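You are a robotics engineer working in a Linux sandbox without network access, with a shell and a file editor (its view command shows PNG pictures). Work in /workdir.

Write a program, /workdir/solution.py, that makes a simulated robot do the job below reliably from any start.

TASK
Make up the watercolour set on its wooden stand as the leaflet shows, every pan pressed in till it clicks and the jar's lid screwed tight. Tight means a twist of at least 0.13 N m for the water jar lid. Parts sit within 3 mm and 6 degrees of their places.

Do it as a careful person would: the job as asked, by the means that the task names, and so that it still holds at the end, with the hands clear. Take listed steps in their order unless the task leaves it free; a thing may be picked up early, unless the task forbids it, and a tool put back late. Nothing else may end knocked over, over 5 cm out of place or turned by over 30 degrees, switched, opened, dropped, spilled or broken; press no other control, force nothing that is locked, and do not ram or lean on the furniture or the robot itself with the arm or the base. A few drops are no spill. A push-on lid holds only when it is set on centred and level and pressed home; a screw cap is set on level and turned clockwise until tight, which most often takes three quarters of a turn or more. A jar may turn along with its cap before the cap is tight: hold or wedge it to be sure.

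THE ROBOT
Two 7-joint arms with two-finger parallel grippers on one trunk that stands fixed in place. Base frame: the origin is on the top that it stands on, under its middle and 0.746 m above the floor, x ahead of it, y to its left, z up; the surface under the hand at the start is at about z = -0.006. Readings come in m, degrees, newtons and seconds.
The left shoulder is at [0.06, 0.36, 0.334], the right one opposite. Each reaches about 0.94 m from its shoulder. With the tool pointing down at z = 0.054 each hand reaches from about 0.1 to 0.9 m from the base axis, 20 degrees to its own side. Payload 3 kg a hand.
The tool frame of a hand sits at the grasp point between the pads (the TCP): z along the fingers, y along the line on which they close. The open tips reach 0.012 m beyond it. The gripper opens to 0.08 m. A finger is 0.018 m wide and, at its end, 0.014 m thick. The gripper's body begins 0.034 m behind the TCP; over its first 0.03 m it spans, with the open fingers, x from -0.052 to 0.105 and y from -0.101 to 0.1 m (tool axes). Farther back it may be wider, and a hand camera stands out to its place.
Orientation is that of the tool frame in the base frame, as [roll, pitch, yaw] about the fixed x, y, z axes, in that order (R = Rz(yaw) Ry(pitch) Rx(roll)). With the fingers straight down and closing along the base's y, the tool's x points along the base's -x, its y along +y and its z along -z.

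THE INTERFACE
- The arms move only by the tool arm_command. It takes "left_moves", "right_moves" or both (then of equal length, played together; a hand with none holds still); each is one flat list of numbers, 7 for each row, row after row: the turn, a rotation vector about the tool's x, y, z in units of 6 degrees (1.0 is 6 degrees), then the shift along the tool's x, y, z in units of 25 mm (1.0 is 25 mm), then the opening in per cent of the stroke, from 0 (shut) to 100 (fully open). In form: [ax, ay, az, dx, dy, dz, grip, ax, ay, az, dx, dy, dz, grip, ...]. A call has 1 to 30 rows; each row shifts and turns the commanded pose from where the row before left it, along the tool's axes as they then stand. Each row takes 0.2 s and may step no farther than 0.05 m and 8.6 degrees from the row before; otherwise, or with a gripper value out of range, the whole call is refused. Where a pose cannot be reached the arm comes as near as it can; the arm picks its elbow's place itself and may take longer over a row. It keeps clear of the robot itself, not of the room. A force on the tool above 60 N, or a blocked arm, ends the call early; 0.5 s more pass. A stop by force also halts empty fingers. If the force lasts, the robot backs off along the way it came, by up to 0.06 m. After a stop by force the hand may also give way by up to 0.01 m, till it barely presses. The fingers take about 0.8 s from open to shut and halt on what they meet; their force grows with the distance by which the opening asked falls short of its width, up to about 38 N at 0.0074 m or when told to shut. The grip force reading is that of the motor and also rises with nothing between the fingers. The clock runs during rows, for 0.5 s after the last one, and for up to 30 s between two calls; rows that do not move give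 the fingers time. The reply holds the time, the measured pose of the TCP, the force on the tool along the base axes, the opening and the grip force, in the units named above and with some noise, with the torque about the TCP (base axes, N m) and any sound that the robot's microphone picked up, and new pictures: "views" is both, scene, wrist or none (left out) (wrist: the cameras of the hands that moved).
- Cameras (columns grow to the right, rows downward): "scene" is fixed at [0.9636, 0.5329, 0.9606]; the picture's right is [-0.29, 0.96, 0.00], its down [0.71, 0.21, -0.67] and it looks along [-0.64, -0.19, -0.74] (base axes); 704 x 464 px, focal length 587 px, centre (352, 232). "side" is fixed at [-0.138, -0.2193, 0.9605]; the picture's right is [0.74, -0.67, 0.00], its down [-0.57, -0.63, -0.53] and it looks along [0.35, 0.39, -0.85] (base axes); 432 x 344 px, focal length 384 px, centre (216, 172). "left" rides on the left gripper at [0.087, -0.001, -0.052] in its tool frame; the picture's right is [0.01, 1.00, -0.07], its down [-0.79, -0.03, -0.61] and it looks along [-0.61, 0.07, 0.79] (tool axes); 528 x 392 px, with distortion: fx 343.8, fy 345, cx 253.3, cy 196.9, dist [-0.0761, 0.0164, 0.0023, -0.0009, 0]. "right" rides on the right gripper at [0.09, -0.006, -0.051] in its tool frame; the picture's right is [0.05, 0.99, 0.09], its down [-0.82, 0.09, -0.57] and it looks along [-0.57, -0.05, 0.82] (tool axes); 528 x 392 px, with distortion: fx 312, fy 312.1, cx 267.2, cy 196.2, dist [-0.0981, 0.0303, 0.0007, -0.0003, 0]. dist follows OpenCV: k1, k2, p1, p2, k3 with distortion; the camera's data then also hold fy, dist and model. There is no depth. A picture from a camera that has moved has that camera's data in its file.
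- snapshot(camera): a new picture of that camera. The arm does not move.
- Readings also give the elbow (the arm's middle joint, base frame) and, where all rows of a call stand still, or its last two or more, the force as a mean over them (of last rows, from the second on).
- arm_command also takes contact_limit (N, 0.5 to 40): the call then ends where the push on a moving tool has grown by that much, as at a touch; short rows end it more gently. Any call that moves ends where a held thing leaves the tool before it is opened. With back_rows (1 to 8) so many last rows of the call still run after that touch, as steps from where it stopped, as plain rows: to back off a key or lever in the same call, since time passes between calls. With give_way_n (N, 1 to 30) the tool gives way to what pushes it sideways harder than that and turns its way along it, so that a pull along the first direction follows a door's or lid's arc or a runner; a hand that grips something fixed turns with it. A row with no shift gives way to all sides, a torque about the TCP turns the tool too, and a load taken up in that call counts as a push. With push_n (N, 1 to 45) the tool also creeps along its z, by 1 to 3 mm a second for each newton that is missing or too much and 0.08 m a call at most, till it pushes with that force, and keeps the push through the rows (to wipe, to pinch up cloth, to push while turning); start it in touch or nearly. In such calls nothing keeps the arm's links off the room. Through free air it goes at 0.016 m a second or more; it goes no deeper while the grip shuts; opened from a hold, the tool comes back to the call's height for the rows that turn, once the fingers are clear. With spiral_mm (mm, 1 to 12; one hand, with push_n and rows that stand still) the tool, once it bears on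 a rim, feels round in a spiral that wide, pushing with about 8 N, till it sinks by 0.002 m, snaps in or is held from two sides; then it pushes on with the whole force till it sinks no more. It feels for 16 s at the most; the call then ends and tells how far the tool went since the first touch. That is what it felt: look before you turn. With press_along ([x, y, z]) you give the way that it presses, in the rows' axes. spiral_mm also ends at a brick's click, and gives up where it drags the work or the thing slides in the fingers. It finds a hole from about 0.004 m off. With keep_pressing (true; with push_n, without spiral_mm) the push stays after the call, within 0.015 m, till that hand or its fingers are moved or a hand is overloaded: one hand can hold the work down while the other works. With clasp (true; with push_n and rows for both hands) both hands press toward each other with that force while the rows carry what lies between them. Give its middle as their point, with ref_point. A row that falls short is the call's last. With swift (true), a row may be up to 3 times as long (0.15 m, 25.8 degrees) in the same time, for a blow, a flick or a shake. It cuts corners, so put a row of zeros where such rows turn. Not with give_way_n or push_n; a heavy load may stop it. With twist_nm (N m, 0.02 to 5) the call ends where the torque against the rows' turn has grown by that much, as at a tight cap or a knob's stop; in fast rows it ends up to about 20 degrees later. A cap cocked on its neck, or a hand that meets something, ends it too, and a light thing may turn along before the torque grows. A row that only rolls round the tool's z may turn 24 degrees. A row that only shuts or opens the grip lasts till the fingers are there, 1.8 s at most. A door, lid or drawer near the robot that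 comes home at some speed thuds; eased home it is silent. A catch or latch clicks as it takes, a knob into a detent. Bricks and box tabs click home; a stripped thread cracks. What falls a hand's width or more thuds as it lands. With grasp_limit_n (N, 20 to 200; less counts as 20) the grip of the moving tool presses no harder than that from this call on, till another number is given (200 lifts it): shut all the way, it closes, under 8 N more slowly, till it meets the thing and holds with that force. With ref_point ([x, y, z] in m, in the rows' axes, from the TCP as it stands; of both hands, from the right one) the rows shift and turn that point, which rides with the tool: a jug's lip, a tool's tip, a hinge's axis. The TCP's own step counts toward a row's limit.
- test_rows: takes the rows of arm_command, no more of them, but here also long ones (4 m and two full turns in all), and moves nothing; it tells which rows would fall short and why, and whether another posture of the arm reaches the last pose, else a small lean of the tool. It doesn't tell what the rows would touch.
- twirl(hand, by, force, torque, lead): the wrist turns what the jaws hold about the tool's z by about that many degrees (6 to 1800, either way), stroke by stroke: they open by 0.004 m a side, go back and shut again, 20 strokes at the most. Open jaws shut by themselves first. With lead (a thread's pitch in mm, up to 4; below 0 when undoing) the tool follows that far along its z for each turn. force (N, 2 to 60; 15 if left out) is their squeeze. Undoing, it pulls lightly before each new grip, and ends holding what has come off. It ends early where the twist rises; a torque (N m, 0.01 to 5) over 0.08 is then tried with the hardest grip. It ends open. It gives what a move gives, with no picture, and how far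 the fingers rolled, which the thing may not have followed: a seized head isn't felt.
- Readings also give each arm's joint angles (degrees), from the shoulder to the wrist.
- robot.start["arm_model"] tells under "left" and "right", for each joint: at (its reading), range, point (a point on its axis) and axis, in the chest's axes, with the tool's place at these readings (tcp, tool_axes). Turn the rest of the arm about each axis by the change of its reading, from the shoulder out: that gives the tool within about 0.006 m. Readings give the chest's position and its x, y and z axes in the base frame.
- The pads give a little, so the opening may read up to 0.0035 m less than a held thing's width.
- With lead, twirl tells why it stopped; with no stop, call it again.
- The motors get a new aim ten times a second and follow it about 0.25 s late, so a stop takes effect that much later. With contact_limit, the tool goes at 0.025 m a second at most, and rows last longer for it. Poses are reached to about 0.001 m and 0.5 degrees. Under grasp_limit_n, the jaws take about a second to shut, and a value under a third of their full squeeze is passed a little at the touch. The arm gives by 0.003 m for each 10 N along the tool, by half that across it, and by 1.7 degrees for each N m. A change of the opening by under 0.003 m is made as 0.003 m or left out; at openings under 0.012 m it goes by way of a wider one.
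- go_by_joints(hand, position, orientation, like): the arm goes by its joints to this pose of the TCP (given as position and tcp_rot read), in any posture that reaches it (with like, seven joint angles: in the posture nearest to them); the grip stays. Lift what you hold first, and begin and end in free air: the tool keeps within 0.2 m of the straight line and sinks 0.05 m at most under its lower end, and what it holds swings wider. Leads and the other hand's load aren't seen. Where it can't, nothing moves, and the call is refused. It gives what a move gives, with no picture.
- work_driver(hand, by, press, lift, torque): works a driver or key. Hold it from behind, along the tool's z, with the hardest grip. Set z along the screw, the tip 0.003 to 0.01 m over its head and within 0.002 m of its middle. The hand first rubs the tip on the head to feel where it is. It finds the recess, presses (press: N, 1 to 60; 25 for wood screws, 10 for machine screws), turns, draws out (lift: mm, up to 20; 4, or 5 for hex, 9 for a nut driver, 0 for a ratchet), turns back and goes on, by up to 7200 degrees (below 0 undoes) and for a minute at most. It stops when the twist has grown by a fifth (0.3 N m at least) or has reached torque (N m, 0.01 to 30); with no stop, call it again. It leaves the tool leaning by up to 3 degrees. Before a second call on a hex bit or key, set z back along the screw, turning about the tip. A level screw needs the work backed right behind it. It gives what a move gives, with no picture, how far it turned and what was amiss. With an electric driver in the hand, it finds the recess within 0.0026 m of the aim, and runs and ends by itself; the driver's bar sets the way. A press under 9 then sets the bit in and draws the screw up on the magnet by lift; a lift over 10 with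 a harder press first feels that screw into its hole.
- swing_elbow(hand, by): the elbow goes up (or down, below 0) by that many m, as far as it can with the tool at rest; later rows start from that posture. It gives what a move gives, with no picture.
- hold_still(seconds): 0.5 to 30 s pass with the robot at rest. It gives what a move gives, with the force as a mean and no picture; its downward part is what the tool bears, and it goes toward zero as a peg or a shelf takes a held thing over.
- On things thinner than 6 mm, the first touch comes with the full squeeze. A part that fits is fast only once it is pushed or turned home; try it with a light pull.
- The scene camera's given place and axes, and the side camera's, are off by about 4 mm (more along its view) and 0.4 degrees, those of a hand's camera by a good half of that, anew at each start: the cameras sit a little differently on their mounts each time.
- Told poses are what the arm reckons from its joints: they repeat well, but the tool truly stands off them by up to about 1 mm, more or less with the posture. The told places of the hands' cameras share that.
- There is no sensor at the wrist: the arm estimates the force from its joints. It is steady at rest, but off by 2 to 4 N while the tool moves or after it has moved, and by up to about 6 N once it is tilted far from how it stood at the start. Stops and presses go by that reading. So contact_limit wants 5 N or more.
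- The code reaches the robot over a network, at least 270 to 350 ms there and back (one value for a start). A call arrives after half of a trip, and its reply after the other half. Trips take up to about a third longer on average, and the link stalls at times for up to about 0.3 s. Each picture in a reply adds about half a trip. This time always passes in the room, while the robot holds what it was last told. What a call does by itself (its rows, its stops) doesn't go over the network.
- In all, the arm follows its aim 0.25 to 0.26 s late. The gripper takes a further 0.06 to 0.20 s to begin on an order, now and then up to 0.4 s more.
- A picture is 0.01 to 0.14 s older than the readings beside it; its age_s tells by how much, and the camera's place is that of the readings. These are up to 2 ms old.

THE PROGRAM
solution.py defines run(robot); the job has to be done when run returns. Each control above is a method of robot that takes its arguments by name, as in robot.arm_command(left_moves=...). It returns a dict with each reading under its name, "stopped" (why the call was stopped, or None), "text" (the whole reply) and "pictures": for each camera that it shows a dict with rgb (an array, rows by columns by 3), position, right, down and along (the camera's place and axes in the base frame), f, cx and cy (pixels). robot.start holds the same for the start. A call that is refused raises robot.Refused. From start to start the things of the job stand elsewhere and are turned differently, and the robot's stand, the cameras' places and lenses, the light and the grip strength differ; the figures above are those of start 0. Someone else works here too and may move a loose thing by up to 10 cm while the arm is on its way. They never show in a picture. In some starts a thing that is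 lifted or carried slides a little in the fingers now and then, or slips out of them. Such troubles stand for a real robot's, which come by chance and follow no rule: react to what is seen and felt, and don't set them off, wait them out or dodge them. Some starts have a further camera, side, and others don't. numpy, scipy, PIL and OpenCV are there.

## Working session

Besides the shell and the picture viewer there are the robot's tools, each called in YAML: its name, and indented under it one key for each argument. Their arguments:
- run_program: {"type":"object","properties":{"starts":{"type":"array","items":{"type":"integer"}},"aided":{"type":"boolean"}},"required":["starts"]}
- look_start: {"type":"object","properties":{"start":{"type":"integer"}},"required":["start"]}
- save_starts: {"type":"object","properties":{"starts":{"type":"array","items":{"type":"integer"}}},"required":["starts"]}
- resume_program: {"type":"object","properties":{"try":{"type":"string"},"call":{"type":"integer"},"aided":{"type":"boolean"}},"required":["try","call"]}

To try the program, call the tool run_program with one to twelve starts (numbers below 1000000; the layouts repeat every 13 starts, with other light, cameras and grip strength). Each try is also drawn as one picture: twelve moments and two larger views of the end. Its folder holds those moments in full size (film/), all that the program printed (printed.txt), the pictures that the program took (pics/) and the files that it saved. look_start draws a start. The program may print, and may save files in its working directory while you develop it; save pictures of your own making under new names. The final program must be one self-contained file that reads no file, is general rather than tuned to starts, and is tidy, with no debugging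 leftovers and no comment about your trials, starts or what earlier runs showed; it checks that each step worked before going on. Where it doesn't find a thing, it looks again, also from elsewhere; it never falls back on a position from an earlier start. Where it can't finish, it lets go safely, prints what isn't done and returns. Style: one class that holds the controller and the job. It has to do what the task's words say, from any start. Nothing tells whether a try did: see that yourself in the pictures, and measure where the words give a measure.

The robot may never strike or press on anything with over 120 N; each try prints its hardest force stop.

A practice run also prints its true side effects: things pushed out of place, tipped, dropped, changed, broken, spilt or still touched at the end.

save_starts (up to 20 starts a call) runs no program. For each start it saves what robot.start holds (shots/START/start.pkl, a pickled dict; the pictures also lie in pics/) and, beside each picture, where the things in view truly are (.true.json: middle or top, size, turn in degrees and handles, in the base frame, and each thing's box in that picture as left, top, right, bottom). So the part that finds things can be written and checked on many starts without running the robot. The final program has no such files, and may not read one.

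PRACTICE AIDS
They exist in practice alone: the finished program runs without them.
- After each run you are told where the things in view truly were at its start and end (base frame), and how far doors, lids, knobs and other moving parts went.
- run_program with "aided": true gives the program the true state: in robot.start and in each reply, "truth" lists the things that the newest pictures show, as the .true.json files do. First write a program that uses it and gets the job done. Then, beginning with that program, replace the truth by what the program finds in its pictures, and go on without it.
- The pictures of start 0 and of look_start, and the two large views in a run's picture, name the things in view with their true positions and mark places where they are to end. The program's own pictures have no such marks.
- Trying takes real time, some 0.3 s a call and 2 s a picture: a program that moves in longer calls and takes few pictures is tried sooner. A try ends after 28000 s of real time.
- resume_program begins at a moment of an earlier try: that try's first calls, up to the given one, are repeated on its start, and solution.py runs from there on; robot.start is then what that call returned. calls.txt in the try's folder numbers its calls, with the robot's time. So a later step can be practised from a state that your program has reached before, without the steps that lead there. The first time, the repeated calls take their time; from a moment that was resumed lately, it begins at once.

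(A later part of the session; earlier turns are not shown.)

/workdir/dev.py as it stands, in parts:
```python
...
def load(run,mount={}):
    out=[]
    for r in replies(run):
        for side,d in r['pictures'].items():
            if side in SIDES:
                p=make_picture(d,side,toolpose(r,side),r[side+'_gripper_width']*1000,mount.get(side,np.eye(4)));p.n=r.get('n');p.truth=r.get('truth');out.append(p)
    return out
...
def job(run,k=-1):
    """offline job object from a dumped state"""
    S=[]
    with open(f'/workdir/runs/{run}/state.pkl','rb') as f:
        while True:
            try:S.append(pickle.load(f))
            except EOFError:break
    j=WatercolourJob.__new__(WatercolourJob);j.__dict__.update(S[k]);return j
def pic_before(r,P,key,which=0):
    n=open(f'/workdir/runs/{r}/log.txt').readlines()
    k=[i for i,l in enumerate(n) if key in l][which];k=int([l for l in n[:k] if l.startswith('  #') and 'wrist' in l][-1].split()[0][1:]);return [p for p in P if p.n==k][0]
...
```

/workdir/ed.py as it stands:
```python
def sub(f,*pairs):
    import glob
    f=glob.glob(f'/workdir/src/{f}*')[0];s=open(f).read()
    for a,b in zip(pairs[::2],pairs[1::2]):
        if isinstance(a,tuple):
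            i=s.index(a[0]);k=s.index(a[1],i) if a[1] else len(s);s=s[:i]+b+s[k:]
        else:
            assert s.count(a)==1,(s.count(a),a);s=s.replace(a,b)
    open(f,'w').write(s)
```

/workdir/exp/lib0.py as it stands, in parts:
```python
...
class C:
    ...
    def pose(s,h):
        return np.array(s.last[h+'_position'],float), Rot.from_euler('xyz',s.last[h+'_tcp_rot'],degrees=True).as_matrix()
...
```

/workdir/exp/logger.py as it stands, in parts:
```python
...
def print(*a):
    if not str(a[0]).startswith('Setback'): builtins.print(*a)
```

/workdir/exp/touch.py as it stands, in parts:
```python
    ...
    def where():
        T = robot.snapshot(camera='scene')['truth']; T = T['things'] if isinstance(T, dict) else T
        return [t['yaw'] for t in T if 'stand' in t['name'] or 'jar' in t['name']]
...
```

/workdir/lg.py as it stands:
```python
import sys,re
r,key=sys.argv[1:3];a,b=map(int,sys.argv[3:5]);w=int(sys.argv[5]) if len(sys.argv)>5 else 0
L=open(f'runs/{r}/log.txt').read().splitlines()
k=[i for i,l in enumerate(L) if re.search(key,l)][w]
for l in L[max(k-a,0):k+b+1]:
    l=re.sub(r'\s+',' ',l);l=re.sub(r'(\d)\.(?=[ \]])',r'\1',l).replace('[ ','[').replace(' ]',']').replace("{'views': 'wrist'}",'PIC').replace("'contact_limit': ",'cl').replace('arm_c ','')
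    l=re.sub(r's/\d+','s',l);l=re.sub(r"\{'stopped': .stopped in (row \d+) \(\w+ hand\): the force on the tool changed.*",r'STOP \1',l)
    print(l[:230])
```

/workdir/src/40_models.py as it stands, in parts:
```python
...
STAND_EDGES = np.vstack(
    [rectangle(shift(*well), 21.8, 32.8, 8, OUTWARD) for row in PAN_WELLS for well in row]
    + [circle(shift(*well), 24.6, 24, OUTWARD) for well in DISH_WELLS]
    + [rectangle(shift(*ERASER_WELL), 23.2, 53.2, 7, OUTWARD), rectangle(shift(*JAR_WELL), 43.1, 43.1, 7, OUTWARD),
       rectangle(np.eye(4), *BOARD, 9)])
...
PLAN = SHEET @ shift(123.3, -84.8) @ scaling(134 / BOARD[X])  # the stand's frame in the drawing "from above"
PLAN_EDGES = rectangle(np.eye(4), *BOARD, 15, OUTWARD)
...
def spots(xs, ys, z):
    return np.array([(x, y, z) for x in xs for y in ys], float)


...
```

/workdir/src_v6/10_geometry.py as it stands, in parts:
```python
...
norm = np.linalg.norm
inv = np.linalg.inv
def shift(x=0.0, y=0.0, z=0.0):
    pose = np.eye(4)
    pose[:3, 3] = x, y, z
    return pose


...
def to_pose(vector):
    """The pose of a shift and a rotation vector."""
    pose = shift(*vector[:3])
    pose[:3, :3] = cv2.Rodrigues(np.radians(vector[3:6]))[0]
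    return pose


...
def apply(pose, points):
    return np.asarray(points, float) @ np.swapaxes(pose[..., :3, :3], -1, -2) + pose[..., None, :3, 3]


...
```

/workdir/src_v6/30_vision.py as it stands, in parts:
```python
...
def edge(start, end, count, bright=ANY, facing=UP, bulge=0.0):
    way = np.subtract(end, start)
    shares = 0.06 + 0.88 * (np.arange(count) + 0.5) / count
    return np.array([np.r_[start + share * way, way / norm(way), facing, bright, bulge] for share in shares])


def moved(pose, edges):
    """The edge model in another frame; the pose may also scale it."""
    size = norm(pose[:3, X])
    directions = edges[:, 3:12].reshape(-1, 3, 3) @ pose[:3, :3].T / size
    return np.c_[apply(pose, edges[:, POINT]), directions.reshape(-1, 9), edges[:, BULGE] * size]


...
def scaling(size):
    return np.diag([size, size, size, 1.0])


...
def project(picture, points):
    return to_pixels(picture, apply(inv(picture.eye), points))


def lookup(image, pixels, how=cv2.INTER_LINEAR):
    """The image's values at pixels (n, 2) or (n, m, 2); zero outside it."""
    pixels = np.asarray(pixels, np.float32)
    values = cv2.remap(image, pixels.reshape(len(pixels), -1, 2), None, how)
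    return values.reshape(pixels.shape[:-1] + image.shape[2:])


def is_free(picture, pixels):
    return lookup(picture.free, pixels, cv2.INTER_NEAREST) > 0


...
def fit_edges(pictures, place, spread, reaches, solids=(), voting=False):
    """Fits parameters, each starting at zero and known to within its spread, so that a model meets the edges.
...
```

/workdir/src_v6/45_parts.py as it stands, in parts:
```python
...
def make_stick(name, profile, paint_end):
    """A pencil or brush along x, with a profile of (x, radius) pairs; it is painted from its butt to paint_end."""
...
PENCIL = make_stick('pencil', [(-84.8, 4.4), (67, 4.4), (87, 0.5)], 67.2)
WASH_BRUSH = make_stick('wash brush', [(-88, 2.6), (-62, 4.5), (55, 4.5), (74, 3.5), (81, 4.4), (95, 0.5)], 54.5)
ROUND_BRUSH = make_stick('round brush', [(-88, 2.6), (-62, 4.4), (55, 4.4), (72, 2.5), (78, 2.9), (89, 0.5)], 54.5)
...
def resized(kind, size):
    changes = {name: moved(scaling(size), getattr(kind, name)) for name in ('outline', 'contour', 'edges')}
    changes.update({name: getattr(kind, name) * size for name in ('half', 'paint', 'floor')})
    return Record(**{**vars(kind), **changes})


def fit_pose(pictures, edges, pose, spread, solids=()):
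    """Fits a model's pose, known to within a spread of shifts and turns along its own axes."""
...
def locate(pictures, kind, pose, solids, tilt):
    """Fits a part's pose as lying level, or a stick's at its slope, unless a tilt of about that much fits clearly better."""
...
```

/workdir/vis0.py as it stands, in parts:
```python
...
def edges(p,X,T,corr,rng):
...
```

View /workdir/v/a.png

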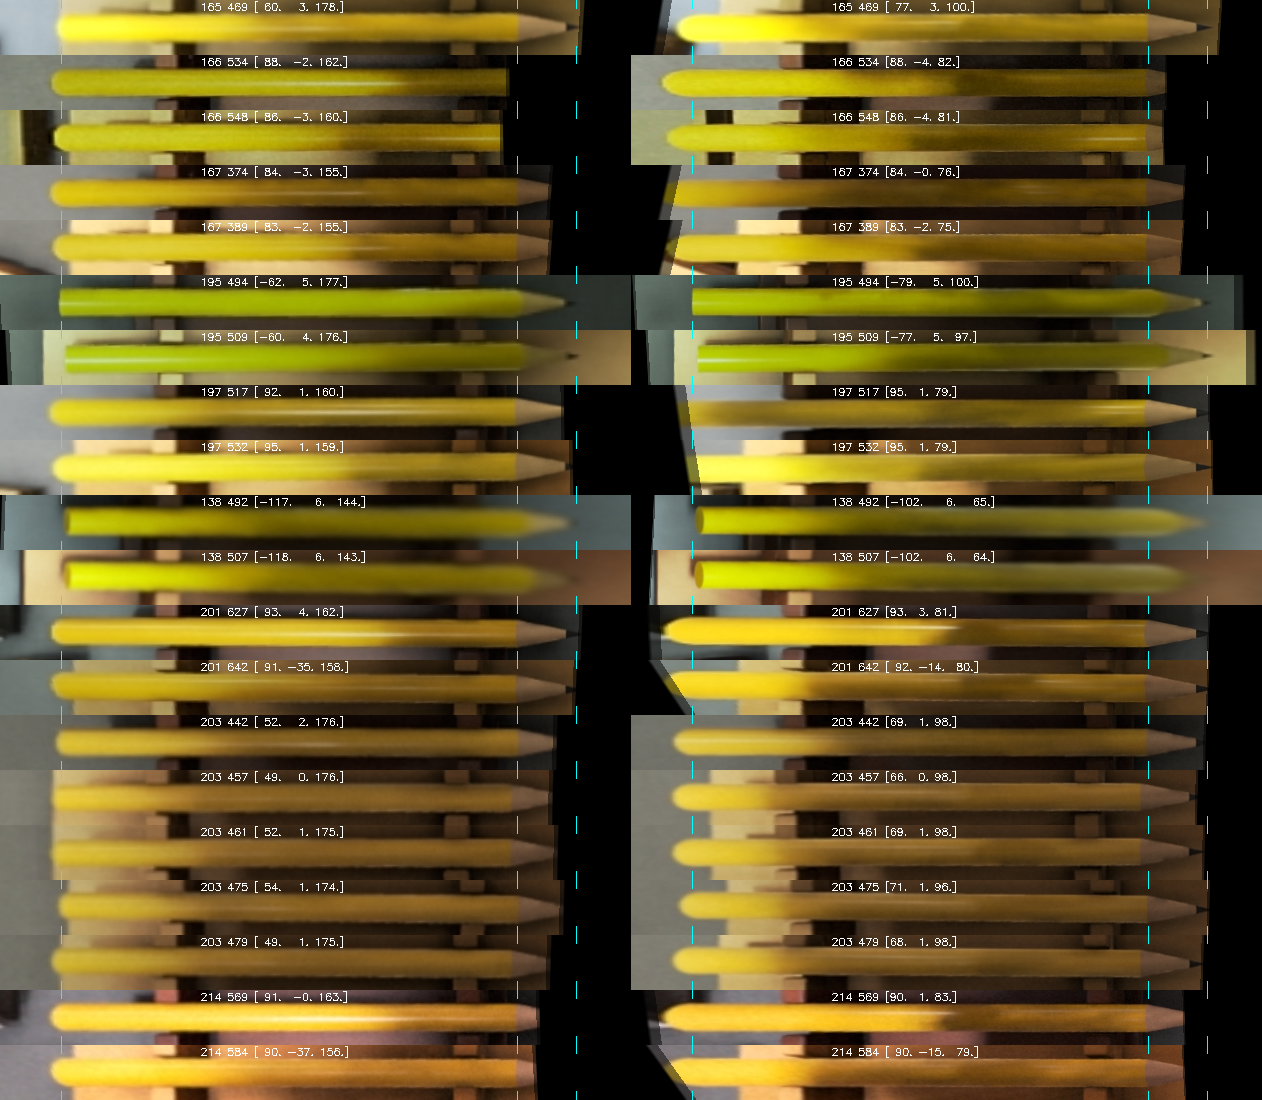

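```bash
cd /workdir && cat > t52.py <<'E'
from dev import *
import sys
E=pickle.load(open('sticks.pkl','rb'))
ENDS={'yellow':((-84.8,4.2),(67.2,4.2)),'blue':((-88,2.2),(54.5,4.2)),'red':((-88,2.2),(54.5,4.2))}
def ends(p,pose,colour,flat=False):
    o=[]
    for (x,z),out in zip(ENDS[colour],(-1,1)):
        px=project(p,apply(pose,spots(x+out*np.linspace(-6,6,49),(-.8,0,.8),0 if flat else z)))
        c=lookup(p.rgb.astype(np.float32),px)+10;t=c/c.mean(1,keepdims=True)
        step=t[:18].mean(0)-t[-18:].mean(0);sh=(t-t[-18:].mean(0))@step/(step@step+1e-9)
        o.append((out*12*((sh>.5).mean()-.5),is_free(p,px).all()*norm(step)*norm(px[-2]-px[1])))
    return o
for col in ENDS:
    print(col)
    D=[]
    for e in [e for e in E if e.colour==col]:
        o=np.array([ends(p,e.pose@scaling(e.size),col) for p in e.pics]);side=int((inv(e.pose)@e.pics[1].eye)[0,3]>0)
        tr=np.nan if e.truth is None else apply(inv(e.pose),[e.truth])[0,0]/e.size
        w=o[...,1]**2;m=(w*o[...,0]).sum()/w.sum()
        v=np.where(o[...,1]>0,o[...,0],np.nan)
        D.append((side,v[1,side],v[0,side]-v[1,side],v[0,1-side]-v[1,side],v[1,1-side]-v[1,side],tr,tr-v[1,side],tr-m,o[1,side,1]))
    D=np.array(D)
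    for s in(0,1):
        d=D[D[:,0]==s][:,1:];print(' near',('butt','paint')[s],len(d),'mean',np.nanmean(d,0),'sd',np.nanstd(d,0))
R=[]
for r in sorted({e.run for e in E}):
    j=job(r,0);P=load(r,j.mount);a=pic_before(r,P,'leaflet')
    plan=fit_pose([a],PLAN_EDGES,j.easel@PLAN,(8,8,5,1,1,1)).pose
    f=fit_edges([a],lambda v,p:moved(inv(p.eye)@plan@to_pose(v),STAND_EDGES),(1,1,1,.3,.3,.3),(2,1.5));plan=plan@to_pose(f.values)
    R.append([x[0] for c in ENDS for x in ends(a,plan@shift(-60,{'yellow':82.5,'blue':57,'red':31.5}[c]),c,True)])
print('plan',np.median(R,0),np.std(R,0))
E
OMP_NUM_THREADS=1 python t52.py 2>&1 | grep -v -i warn
```

```text
  d=D[D[:,0]==s][:,1:];print(' near',('butt','paint')[s],len(d),'mean',np.nanmean(d,0),'sd',np.nanstd(d,0))
  var = nanvar(a, axis=axis, dtype=dtype, out=out, ddof=ddof,
yellow
 near butt 8 mean [ 0.84  0.04 -1.9  -0.65  3.29   nan  3.78 20.93] sd [ 1.44  0.31  1.31  1.64  1.11   nan  0.79 23.54]
 near paint 34 mean [-0.62  0.16  2.25  1.1   2.84  3.4   3.13 23.34] sd [1.   0.25 0.53 1.76 1.   0.61 0.66 6.9 ]
blue
 near butt 10 mean [ 0.37 -0.39 -1.12 -0.96  3.52   nan  3.86 18.14] sd [ 0.44  0.68  0.22  0.5   0.62   nan  0.52 25.23]
 near paint 26 mean [-0.31  0.08  1.    0.7   3.5   3.83  3.75 42.26] sd [0.44 0.26 0.88 1.5  0.59 0.53 0.53 7.77]
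red
 near butt 4 mean [ 1.02 -0.98 -2.53 -1.84  3.17   nan  3.92 29.08] sd [ 0.65  0.73  0.49  0.12  0.56   nan  0.01 30.91]
 near paint 32 mean [-0.23  0.05  1.47  0.6   3.72  3.92  3.82 51.69] sd [ 0.41  0.48  0.71  1.04  0.83  0.74  0.71 12.12]
plan [-0.2  -0.86  2.16 -0.65  0.45 -0.49] [0.35 0.32 0.21 0.4  0.48 0.39]
```

```bash
cd /workdir && cat > t53.py <<'E'
from dev import *
import sys
src=open('t52.py').read();exec(src[src.index('E=pickle'):src.index('for col in')])
ENDS={'yellow':((-84,4.2),(66,4.2)),'blue':((-88,2.2),(54.3,4.2)),'red':((-88,2.2),(54.3,4.2))}
for e in E:
    for p in e.pics:p.rgb=p.rgb.astype(np.float32)
def mk(profile,pe,nb,npe):
    k=make_stick('x',profile,pe);(b,br)=profile[0]
    k.edges=np.vstack([k.edges[:-6]]+[edge((x,-w,z-4.5),(x,w,z-4.5),n) for x,z,n,w in((b,br+4,nb,2),(pe,8.7,npe,1.5))]);return k
Pn=[(-84,4.4),(66,4.4),(87,0.4)];W=[(-88,2.6),(-62,4.5),(55,4.5),(74,3.5),(81,4.4),(95,0.5)];Rd=[(-88,2.6),(-62,4.4),(55,4.4),(72,2.5),(78,2.9),(89,0.5)];R2=[(-88,2.6),(-62,4.4),(55,4.4),(74,2.5),(80,2.9),(94,0.5)]
for col,ks in(('yellow',[PENCIL,mk(Pn,66,3,3),mk(Pn,66,5,10),mk(Pn,66,8,16)]),('blue',[WASH_BRUSH,mk(W,54.3,5,10),mk(W,54.3,8,16)]),('red',[ROUND_BRUSH,mk(Rd,54.3,5,10),mk(R2,54.3,5,10),mk(R2,54.3,8,16)])):
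  for k in ks:
    D=[];R=np.random.default_rng(1)
    for e in [e for e in E if e.colour==col]:
      for d in(-2,2):
        f=locate(e.pics,resized(k,e.size),e.pose@shift(d),e.solids,0)
        o=np.array([ends(p,f.pose@scaling(e.size),col) for p in e.pics]);w=o[...,1]**2
        D.append(((w*o[...,0]).sum()/w.sum(),np.nan if e.truth is None else apply(inv(f.pose),[e.truth])[0,0]/e.size,f.quality))
    D=np.array(D);print(col,np.nanmean(D,0),np.nanstd(D,0),np.nanmin(D,0),np.nanmax(D,0))
E
OMP_NUM_THREADS=1 python t53.py 2>&1 | grep -v -i warn
```

```text
yellow [0.35 2.85 0.86] [1.07 1.12 0.09] [-3.42  0.33  0.61] [1.35 4.68 0.98]
yellow [-0.07  2.22  0.88] [0.54 0.57 0.09] [-2.45  1.02  0.56] [1.36 3.56 0.98]
yellow [-0.08  2.18  0.89] [0.54 0.57 0.09] [-2.44  0.99  0.61] [1.36 3.51 0.99]
yellow [-0.04  2.21  0.89] [0.49 0.52 0.09] [-2.44  1.05  0.56] [1.36 3.5  0.99]
blue [-0.01  3.46  0.9 ] [0.46 0.71 0.06] [-1.57  1.45  0.74] [1.01 4.75 1.  ]
blue [-0.06  3.45  0.91] [0.28 0.51 0.07] [-0.73  2.62  0.67] [0.91 4.58 1.  ]
blue [-0.07  3.45  0.91] [0.26 0.51 0.07] [-0.73  2.62  0.71] [0.87 4.57 1.  ]
red [0.04 3.69 0.82] [0.5  0.86 0.08] [-1.46  0.68  0.6 ] [1.62 5.49 0.93]
red [-0.01  3.58  0.83] [0.39 0.71 0.08] [-1.17  2.2   0.65] [1.62 5.28 0.95]
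red [-0.01  3.58  0.88] [0.36 0.71 0.06] [-1.21  2.21  0.66] [1.55 5.28 0.98]
red [0.03 3.63 0.88] [0.35 0.7  0.05] [-0.63  2.21  0.67] [1.62 5.28 0.98]
```

```bash
cd /workdir && cat > /tmp/e3.py <<'E'
from ed import sub
sub('45', """    ends = [edge((x, -2, z), (x, 2, z), 3) for x, z in ((butt, butt_radius + 4), (paint_end, 8.6))]
""", """    ends = [edge((x, -1.7, z), (x, 1.7, z), count) for x, z, count in ((butt, butt_radius + 4, 6), (paint_end, 8.7, 12))]
""", "[(-84.8, 4.4), (67, 4.4), (87, 0.5)], 67.2)", "[(-84, 4.4), (66, 4.4), (87, 0.4)], 66)",
"(81, 4.4), (95, 0.5)], 54.5)", "(81, 4.4), (95, 0.5)], 54.3)",
"(72, 2.5), (78, 2.9), (89, 0.5)], 54.5)", "(74, 2.5), (80, 2.9), (94, 0.5)], 54.3)")
sub('80', "else 2.2) and -4", "else 2) and -4")
E
PYTHONPATH=. python /tmp/e3.py; cat t7.py; python lg.py 035_start203 'PLAN black lid' 0 110 | grep -vE 'cl7|stand' | cut -c1-170
```

```text
from dev import *
import sys
r=sys.argv[1];j=job(r);P={p.n:p for p in load(r,j.mount)}
ims=[]
for n in map(int,sys.argv[2:]):
    im=(255*(P[n].rgb[...,::-1]/255)**.8).astype(np.uint8).copy();cv2.putText(im,str(n),(5,20),0,.6,(0,255,0),2);ims.append(im)
sheet(ims,3 if len(ims)!=4 else 2)
PLAN black lid left 126 90 lean 36 tips 2.5 0 cost 4.63 3.46 None [60 13 12 144 48 46 34] [45 12 10 132 3 72 7]
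 #521 1055s go_by l [319.7 76.7 197.3] [-178 -31 -157] F [-1 -1 1] w 34.9 q [20 -7 17 148 34 59 37] dq 1 
 #522 1058s go_by l [122.7 -51.6 96] [-180 -36 -176] F [-3 -0 0] w 34.9 q [61 13 10 144 48 46 34] dq 1 
 #523 1059s l [123 -51.4 95.9] [-180 -36 -176] F [-2 -0 0] w 52.9 PIC 
 track black lid q 0.82 0.86 shown 1 col 1.62 [0.98 -2.18 -0.61 0 0 0] [68.93 -54.79 -0.43]
 #524 1061s l [73 -54.4 31] [-180 -36 -176] F [-2 -0 1] w 52.9 
 #525 1062s l [73.4 -54.3 31.3] [-180 -36 -176] F [-2 -0 1] w 52.9 PIC 
 track black lid q 0.87 0.95 shown 1 col 1.28 [-0.32 -0.16 2.02 0 0 0] [68.97 -54.43 1.59]
 #526 1064s l [74.1 -54.8 13.3] [-180 -36 -176] F [-2 0 1] w 52.9 {cl9} 
 #527 1066s l [74.1 -54.7 13.4] [-180 -36 -176] F [-2 0 1] w 36.4 
 gripped -2.53 [0.11 0.61 0.53 -0.18 0.4 0.24] black lid [-2.73 0 12.57 -106.9 106.9 -34.32]
 #528 1068s l [120.9 -50.8 98.1] [180 -36 -176] F [-2 0 -1] w 36.4 
 #529 1070s go_by l [273.7 31.9 148.5] [-180 -36 134] F [-2 -1 -0] w 36.4 q [46 12 9 132 4 72 7] dq 1 
 #530 1071s l [273.3 31.5 148.3] [-180 -36 134] F [-2 -1 -0] w 36.4 PIC 
 #531 1073s l [241.6 65.1 83.9] [180 -36 134] F [-3 0 -0] w 36.4 
 #532 1074s l [241.8 65 84.3] [180 -36 134] F [-3 0 -0] w 36.4 PIC 
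 INSERT black lid (0, 0) [0.58 -0.89 4.06] [-2.8 -0.4 0.3]
 INSERT black lid (1, 0) [0.58 -1.39 3.86] [-1.5 1.6 1.3]
 INSERT black lid (-1, 0) [-0.72 0.11 4.26] [-1.9 0.5 0.5]
 INSERT black lid (0, 0.8) [0.68 0.51 4.16] [-2.1 -1.2 1.6]
 INSERT black lid (0, -0.8) [-0.52 -1.09 4.16] [-1.4 0.8 0.5]
 INSERT black lid (2.2, 0) [1.38 -1.89 3.86] [-1.6 0.2 0.4]
 INSERT black lid (-2.2, 0) [-1.02 0.81 4.46] [-3 -0.5 1.3]
 INSERT black lid (0, 0) [0.18 -0.49 4.26] [-2.3 0.1 1.6]
 #549 1103s l [242.2 64.2 68.7] [180 -36 134] F [-2 0 2] w 41.4 
 #550 1104s l [241.9 65.2 84] [180 -36 134] F [-2 0 -1] w 41.4 
 #551 1106s l [242.1 65.1 83.9] [-180 -36 134] F [-2 -0 1] w 65.5 PIC 
 #552 1108s l [274.6 31.5 149.7] [-180 -36 134] F [-2 1 -0] w 65.5 
 #553 1109s l [274.4 31.6 149.4] [-180 -36 134] F [-2 1 -0] w 65.5 PIC 
 track black lid q 0.73 0.76 shown 1 col 0.2 [-0.36 0.11 3.48 -14.33 -8.64 0.01] [247.67 66.17 53.65]
 SEAT black lid False [-5.15 7.84 1.29 -14.33 -8.64 0.01]
PLAN black lid left 342 90 lean 12 tips 2.5 0 cost 0.7 1.91 None [69 -8 -11 155 -3 44 -95] [66 -8 -9 155 1 45 10]
 #554 1115s go_by l [256.5 51.7 161.9] [-169 1 25] F [-2 1 -1] w 65.5 q [64 -8 -7 155 -2 44 -96] dq 4 
 #555 1116s l [256.6 51.7 161.8] [-169 1 25] F [-2 0 -1] w 53.3 PIC 
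 track black lid q 0.93 0.93 shown 0.98 col 0.52 [0.29 -0.12 -0.27 0 0 0] [249.18 67.35 52.68]
 #556 1118s l [246.9 66.5 83.2] [-180 -12 27] F [-3 0 -0] w 53.3 
 #557 1119s l [246.9 66.6 83.2] [-180 -12 27] F [-3 0 0] w 53.3 PIC 
 track black lid q 0.74 0.56 shown 0.98 col 0.51 [-0.72 -0.1 -1.07 0 0 0] [248.74 67.14 51.87]
 SEAT black lid False [-5.57 7.62 -0.05 0 0 1.1]
 #558 1122s l [247.7 65.8 62.2] [-180 -12 27] F [-2 1 -0] w 42.5 {cl9} 
 #559 1124s l [247.5 65.5 61.7] [-180 -12 27] F [-2 0 0] w 37.4 
 gripped -1.53 [0.23 -0.91 -0.18 -0.13 -0.1 0.14] black lid [-0.25 0 10 -120.9 120.9 -12.81]
 #560 1126s l [232.5 58.7 160] [-180 -12 27] F [-2 -1 -1] w 37.4 
 #561 1129s go_by l [251.6 55.2 160.5] [180 -12 134] F [-4 0 0] w 37.4 q [63 -8 -6 155 2 45 10] dq 3 
 #562 1130s l [251.5 55.2 160.5] [180 -12 134] F [-4 0 0] w 37.4 PIC 
 #563 1132s l [238.7 68.7 82.2] [-180 -12 134] F [-2 -0 0] w 37.4 
 #564 1133s l [238.6 68.7 82.6] [-180 -12 134] F [-2 -0 0] w 37.4 PIC 
 INSERT black lid (0, 0) [0.34 0.12 7.02] [-3 -1 -1.5]
 INSERT black lid (1, 0) [0.54 -0.78 6.92] [-1 0.6 -0.3]
 INSERT black lid (-1, 0) [-0.26 0.52 6.62] [-3.2 -0.1 1.3]
 INSERT black lid (0, 0.8) [1.34 0.02 6.22] [-1.3 -0.6 0.4]
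 INSERT black lid (0, -0.8) [-0.96 -0.98 6.42] [-2.8 0.2 0.1]
 INSERT black lid (2.2, 0) [1.44 -1.48 6.42] [-1.7 0.5 1.2]
 INSERT black lid (-2.2, 0) [-1.26 1.82 4.82] [-2.3 0.6 -0.6]
 INSERT black lid (0, 0) [-0.26 0.02 5.92] [-2 0.4 -0.3]
 #581 1158s l [238.2 68.4 67.9] [180 -12 134] F [-3 1 -1] w 41 
 #582 1159s l [238.4 68.4 81.6] [-180 -12 134] F [-1 0 1] w 41 
 #583 1160s l [238.4 68.4 81.5] [-180 -12 134] F [-1 0 1] w 65.2 PIC 
 #584 1162s l [250.3 57.4 160.6] [-180 -12 134] F [-4 -0 -0] w 65.2 
 #585 1163s l [250.2 57.3 160.2] [-180 -12 134] F [-4 -1 -0] w 65.2 PIC 
 track black lid q 0.83 0.64 shown 0.87 col 0.48 [-0.22 0.55 -0.94 0 0 -0] [237.82 69.28 51.2]
 SEAT black lid True [-0.22 0.55 -0.94 0 0 -0]
 #586 1166s go_by l [237 69.7 161.2] [-180 0 164] F [-1 -0 0] w 65.2 q [52 -17 7 167 4 30 40] dq 1 
 #587 1168s l [237.5 69.8 81.3] [-180 0 164] F [-3 -0 1] w 53.3 
 #588 1170s l [237.4 69 61.1] [-180 0 164] F [-2 1 1] w 53.3 {cl9} 
 #589 1177s twirl l [237.7 69.4 60.9] [180 0 104] F [-2 -2 -1] w 57.2 {'by': 60, 'force': 20, 'torque': 0.18, 'lead': 3.0} {'fingers rolled': 60.0, 'strokes': 1}
 #590 1180s l [237.8 68.9 61.3] [-180 -0 164] F [-2 -0 0] w 53.3 
 #591 1189s twirl l [238 69.2 60.5] [-180 0 104] F [-2 -0 0] w 57.2 {'by': 60, 'force': 20, 'torque': 0.18, 'lead': 3.0} {'fingers rolled': 60.0, 'strokes': 1}
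 #592 1191s l [237.1 69.4 60.3] [-180 -0 164] F [-2 -1 -1] w 53.3 
 #593 1199s twirl l [237.1 69.6 60.2] [180 -0 104] F [-4 1 1] w 57.2 {'by': 60, 'force': 20, 'torque': 0.18, 'lead': 3.0} {'fingers rolled': 60.0, 'strokes': 1}
 #594 1202s l [237.3 69.5 59.8] [-180 -0 164] F [-2 -0 0] w 53.3 
```

```bash
cd /workdir && python t7.py 035_start203 523 525 530 532 551 553
```

```text
(no output)
```

View /workdir/v/a.png

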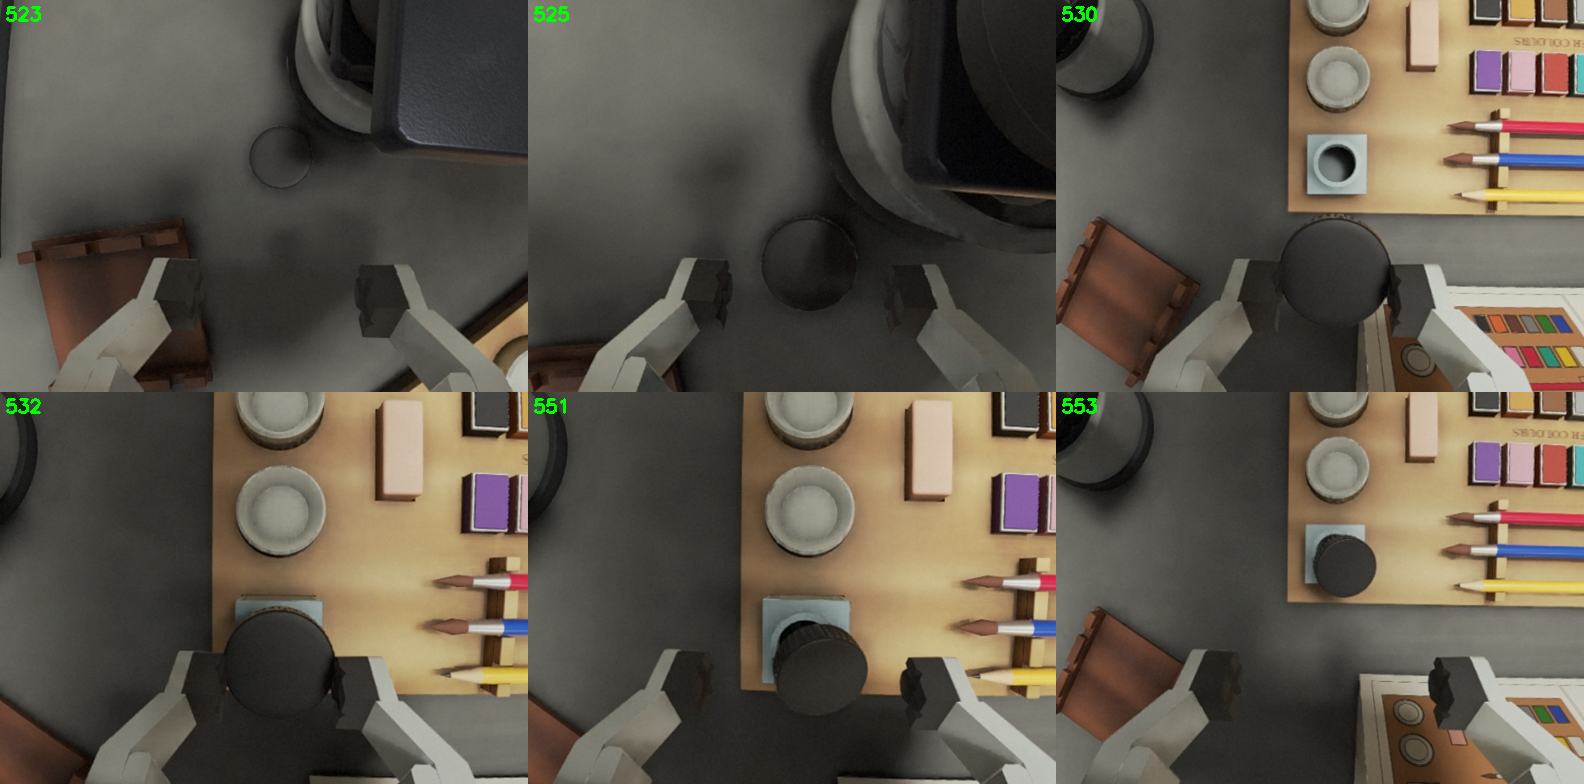

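```bash
cd /workdir && for r in 035_start203 035_start138 035_start201 035_start214 034_start195 034_start197; do echo $r; grep -E 'calib|felt' runs/$r/log.txt | sed -E 's/ +/ /g' | cut -c1-150; done; python ev.py runs/035_start203 | cut -c1-100 | head -24
```

```text
035_start203
calib 1. [251.2 214.78 11.42] -134.92 0.9713 0.22 [-0.46 4.74 0.83 -0.14 0.01 0.06] [ 2.34 0.12 8.11 -0.03 0.19 -0.15] [1.07 1.02 0.91] [1.08 0.96 0.9
calib 1. [252.51 216.1 6.6 ] -134.49 0.9736 0.21 [-0.46 4.74 0.83 -0.14 0.01 0.06] [ 1.61 0.6 10.33 -0.02 0.18 -0.54] [1.07 1.02 0.91] [1.08 0.96 0.96
felt 7.45 6.6
calib 1. [252.7 216.19 7.44] -134.4 0.9737 0.44 [-0.46 4.74 0.83 -0.14 0.01 0.06] [ 1.44 0.93 9.56 -0.01 0.21 -0.63] [1.07 1.02 0.91] [1.08 0.96 0.96]
calib 1. [252.81 216.23 10.74] -134.96 0.9734 0.16 [ 0.81 4.77 0.79 -0.06 0.09 0.09] [ 1.44 0.93 9.56 -0.01 0.21 -0.63] [1.07 1.02 0.91] [1.08 0.96 0.
calib 1. [252.82 216.25 10.74] -134.96 0.9734 0.16 [ 0.83 4.78 0.79 -0.06 0.09 0.1 ] [ 1.44 0.93 9.56 -0.01 0.21 -0.63] [1.07 1.02 0.91] [1.08 0.96 0.
035_start138
calib 1. [252.81 215.6 10.02] -134.87 0.972 0.22 [ 0.25 3.09 -0.76 -0.18 0.01 0.17] [ 0.39 1.92 0.55 -0.13 0.33 -0.18] [0.94 1.05 1.01] [1.01 1.02 0.9
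calib 1. [253.18 216.17 7.16] -134.57 0.97 0.52 [ 0.25 3.09 -0.76 -0.18 0.01 0.17] [-1.19 1.73 3.39 -0.12 0.32 -0.41] [0.94 1.05 1.01] [1.02 1.03 0.96
felt 7.54 7.16
calib 1. [253.27 216.22 7.54] -134.52 0.9699 0.57 [ 0.25 3.09 -0.76 -0.18 0.01 0.17] [-1.32 1.89 3.07 -0.11 0.35 -0.46] [0.94 1.05 1.01] [1.02 1.03 0.
calib 0.98 [252.55 217.04 9.29] -134.85 0.9712 0.26 [ 1.5 1.94 -0.49 -0.1 -0.01 0.15] [-1.32 1.89 3.07 -0.11 0.35 -0.46] [0.94 1.05 1.01] [1.02 1.03 0
calib 0.98 [252.58 217.1 9.29] -134.8 0.9712 0.24 [ 1.59 1.91 -0.49 -0.1 -0.02 0.1 ] [-1.32 1.89 3.07 -0.11 0.35 -0.46] [0.94 1.05 1.01] [1.02 1.03 0.
035_start201
calib 1. [264.29 199.58 11.53] -83.55 1.0488 0.19 [ 1.99 1.53 0.45 -0.13 0.16 0.08] [-0.47 -0.8 -2.7 -0. -0.26 0.1 ] [1. 1.02 0.98] [0.98 1.04 0.97]
calib 1. [264.77 199.74 11.06] -83.63 1.0487 0.07 [ 1.99 1.53 0.45 -0.13 0.16 0.08] [-0.87 -1.04 -2.81 0.06 -0.33 0.2 ] [1. 1.02 0.98] [0.99 1.04 0.97
felt 11.46 11.06
calib 1. [264.79 199.68 11.46] -83.7 1.0487 0.06 [ 1.99 1.53 0.45 -0.13 0.16 0.08] [-0.79 -0.9 -3.18 0.07 -0.37 0.27] [1. 1.02 0.98] [0.99 1.04 0.97]
calib 1. [264.98 200.03 10.37] -83.48 1.0493 0.14 [ 2.06 1.57 1.22 -0.08 0.16 0.02] [-0.79 -0.9 -3.18 0.07 -0.37 0.27] [1. 1.02 0.97] [0.99 1.04 0.97]
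felt 11.5 10.37
calib 1. [264.95 200.09 11.5 ] -83.44 1.0493 0.24 [ 2.15 1.6 0.11 -0.08 0.16 -0.01] [-0.79 -0.9 -3.18 0.07 -0.37 0.27] [1. 1.02 0.97] [0.99 1.04 0.97]
035_start214
calib 1. [265.16 199.99 10. ] -83.6 1.0519 0.26 [-0.02 1.57 1.84 -0.04 0.19 0.22] [0.25 1. 0.9 0.23 0.12 0.11] [1.02 1.01 0.96] [1.05 0.97 0.98]
calib 1. [264.88 200.35 10.27] -83.52 1.0523 0.15 [-0.02 1.57 1.84 -0.04 0.19 0.22] [-0.24 1.62 0.26 0.33 0.23 0.11] [1.02 1.01 0.96] [1.05 0.98 0.97]
felt 11.64 10.27
calib 1. [264.86 200.42 11.63] -83.5 1.0523 0.14 [-0.02 1.57 1.84 -0.04 0.19 0.22] [-0.35 2.38 -0.85 0.34 0.24 0.09] [1.02 1.01 0.96] [1.05 0.98 0.97]
calib 1. [265.17 200.36 10.13] -83.47 1.0514 0.28 [ 0.02 1.42 1.56 -0.01 0.16 0.15] [-0.35 2.38 -0.85 0.34 0.24 0.09] [1.03 1.02 0.96] [1.05 0.98 0.97
felt 11.78 10.13
calib 1. [265.12 200.43 11.77] -83.43 1.0513 0.26 [ 0.11 1.37 -0.07 -0.01 0.16 0.11] [-0.35 2.38 -0.85 0.34 0.24 0.09] [1.03 1.02 0.96] [1.05 0.98 0.9
034_start195
calib 1. [308.04 178.42 12.89] -91.96 1.0168 0.23 [ 2.27 0.14 2.71 0.06 -0.03 0.01] [-0.21 0.38 -0.66 0.01 -0.13 0.06] [0.96 1.08 0.96] [1.02 0.97 1.0
calib 1. [308.74 178.86 11.69] -91.92 1.0146 0.14 [ 2.27 0.14 2.71 0.06 -0.03 0.01] [-1.22 0.83 0.52 0.09 -0.05 0.06] [0.96 1.08 0.96] [1.03 0.97 1. ]
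felt 11.54 11.69
calib 1. [308.74 178.88 11.54] -91.89 1.0145 0.13 [ 2.27 0.14 2.71 0.06 -0.03 0.01] [-1.3 0.8 0.68 0.1 -0.03 0.03] [0.96 1.08 0.96] [1.03 0.97 1. ]
calib 1. [308.9 178.92 12.68] -91.82 1.0158 0.18 [ 2.42 -0.26 2.96 0.03 0.04 -0.14] [-1.3 0.8 0.68 0.1 -0.03 0.03] [0.97 1.08 0.95] [1.03 0.97 1. ]
felt 11.94 12.68
calib 1. [308.81 178.89 11.94] -91.74 1.0158 0.15 [ 2.34 -0.45 3.66 0.04 0.05 -0.22] [-1.3 0.8 0.68 0.1 -0.03 0.03] [0.97 1.08 0.95] [1.03 0.97 1. ]
034_start197
calib 1. [ 281.67 -174.31 17.99] -86.75 1.0482 0.44 [ 1.62 -1.48 -1.39 0.06 0.12 -0.08] [-1.8 -1.43 -0.66 0.03 0.04 -0.29] [0.96 0.99 1.05] [1.02 1.01
calib 1. [ 281.58 -175.34 16.37] -86.77 1.0492 0.18 [ 1.62 -1.48 -1.39 0.06 0.12 -0.08] [-3.22 -1.61 -0.51 0.1 0.12 -0.3 ] [0.96 0.99 1.05] [1.02 1.01
felt 17.94 16.37
calib 1. [ 281.55 -175.38 17.94] -86.76 1.0492 0.25 [ 1.62 -1.48 -1.39 0.06 0.12 -0.08] [-3.34 -1.55 -2.08 0.1 0.12 -0.3 ] [0.96 0.99 1.05] [1.02 1.01
calib 1. [ 281.56 -175.35 17.49] -86.83 1.0489 0.18 [ 1.58 -1.83 -1.93 0.04 0.03 -0.07] [-3.34 -1.55 -2.08 0.1 0.12 -0.3 ] [0.96 0.99 1.04] [1.02 1.01
felt 17.58 17.49
calib 1. [ 281.57 -175.36 17.58] -86.85 1.0489 0.17 [ 1.61 -1.79 -2. 0.04 0.02 -0.05] [-3.34 -1.55 -2.08 0.1 0.12 -0.3 ] [0.96 0.99 1.05] [1.02 1.01 0
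== runs/035_start203

#80 222s yellow pan l24 g-1.74 i1. ok(-0.1,0.0,1.1) click22
#105 267s purple pan l36 g-1.74 i1.19 ok(-0.2,-0.1,1.3) click24
#130 310s white pan l24 g-1.65 i-0.0
#146 340s teal pan l36 g-1.25 i0.79 ok(0.2,0.4,1.2) click23
#171 382s red pan l36 g-1.65 i2.07 ok(0.2,0.0,1.8) click23
#196 425s pink pan l36 g-1.25 i0.09
#212 456s blue pan l36 g-1.65 i5.56 i5.76 i1.06
#232 492s green pan l36 g-1.65 i2.04 ok(-0.1,0.2,2.0) click24
#257 536s grey pan l36 g-1.65 i1.55 ok(0.3,0.3,2.3) click24 SLID brown pan [22.51 -22.74 0.] [22.6 -
#291 596s brown pan l36 g-1.65 i0.89
#307 626s orange pan l36 g-1.65 i0.61
#323 656s black pan l36 g-1.65 i2.44 ok(-0.0,0.2,1.9) click24
#350 708s ink eraser r-12 g-2.31 i0.47 ok(0.1,0.5,0.2)
#370 746s white dish r36 g-2.32 i-0.2 ok(0.1,-0.5,-0.3)
#388 781s white dish r12 g-1.92 i-0.3 ok(-0.4,-0.0,-0.3)
#408 819s t blue jar r47 t36.5 <arm has no clear way>
#409 832s t blue jar r53 t36.5 <arm has no clear way>
#410 843s t blue jar l47 t36.5 g-2.75 i0.58 ok(0.0,0.3,-0.1)
#438 911s low pencil l12 g-2.66 i-0.7 OFF(2.4,1.1,0.0,-0,-0,0)
#457 945s low pencil l12 OFF(2.6,1.1,0.0,-0,-0,-0) g-1.96 i0.21 OFF(-2.5,0.5,0.0,-0,-0,-0)
#475 974s low pencil l12 ok(-0.2,0.4,0.0)
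#480 982s wash brush l12 g-1.96 i-0.2 ok(1.9,-0.4,-0.0)
```

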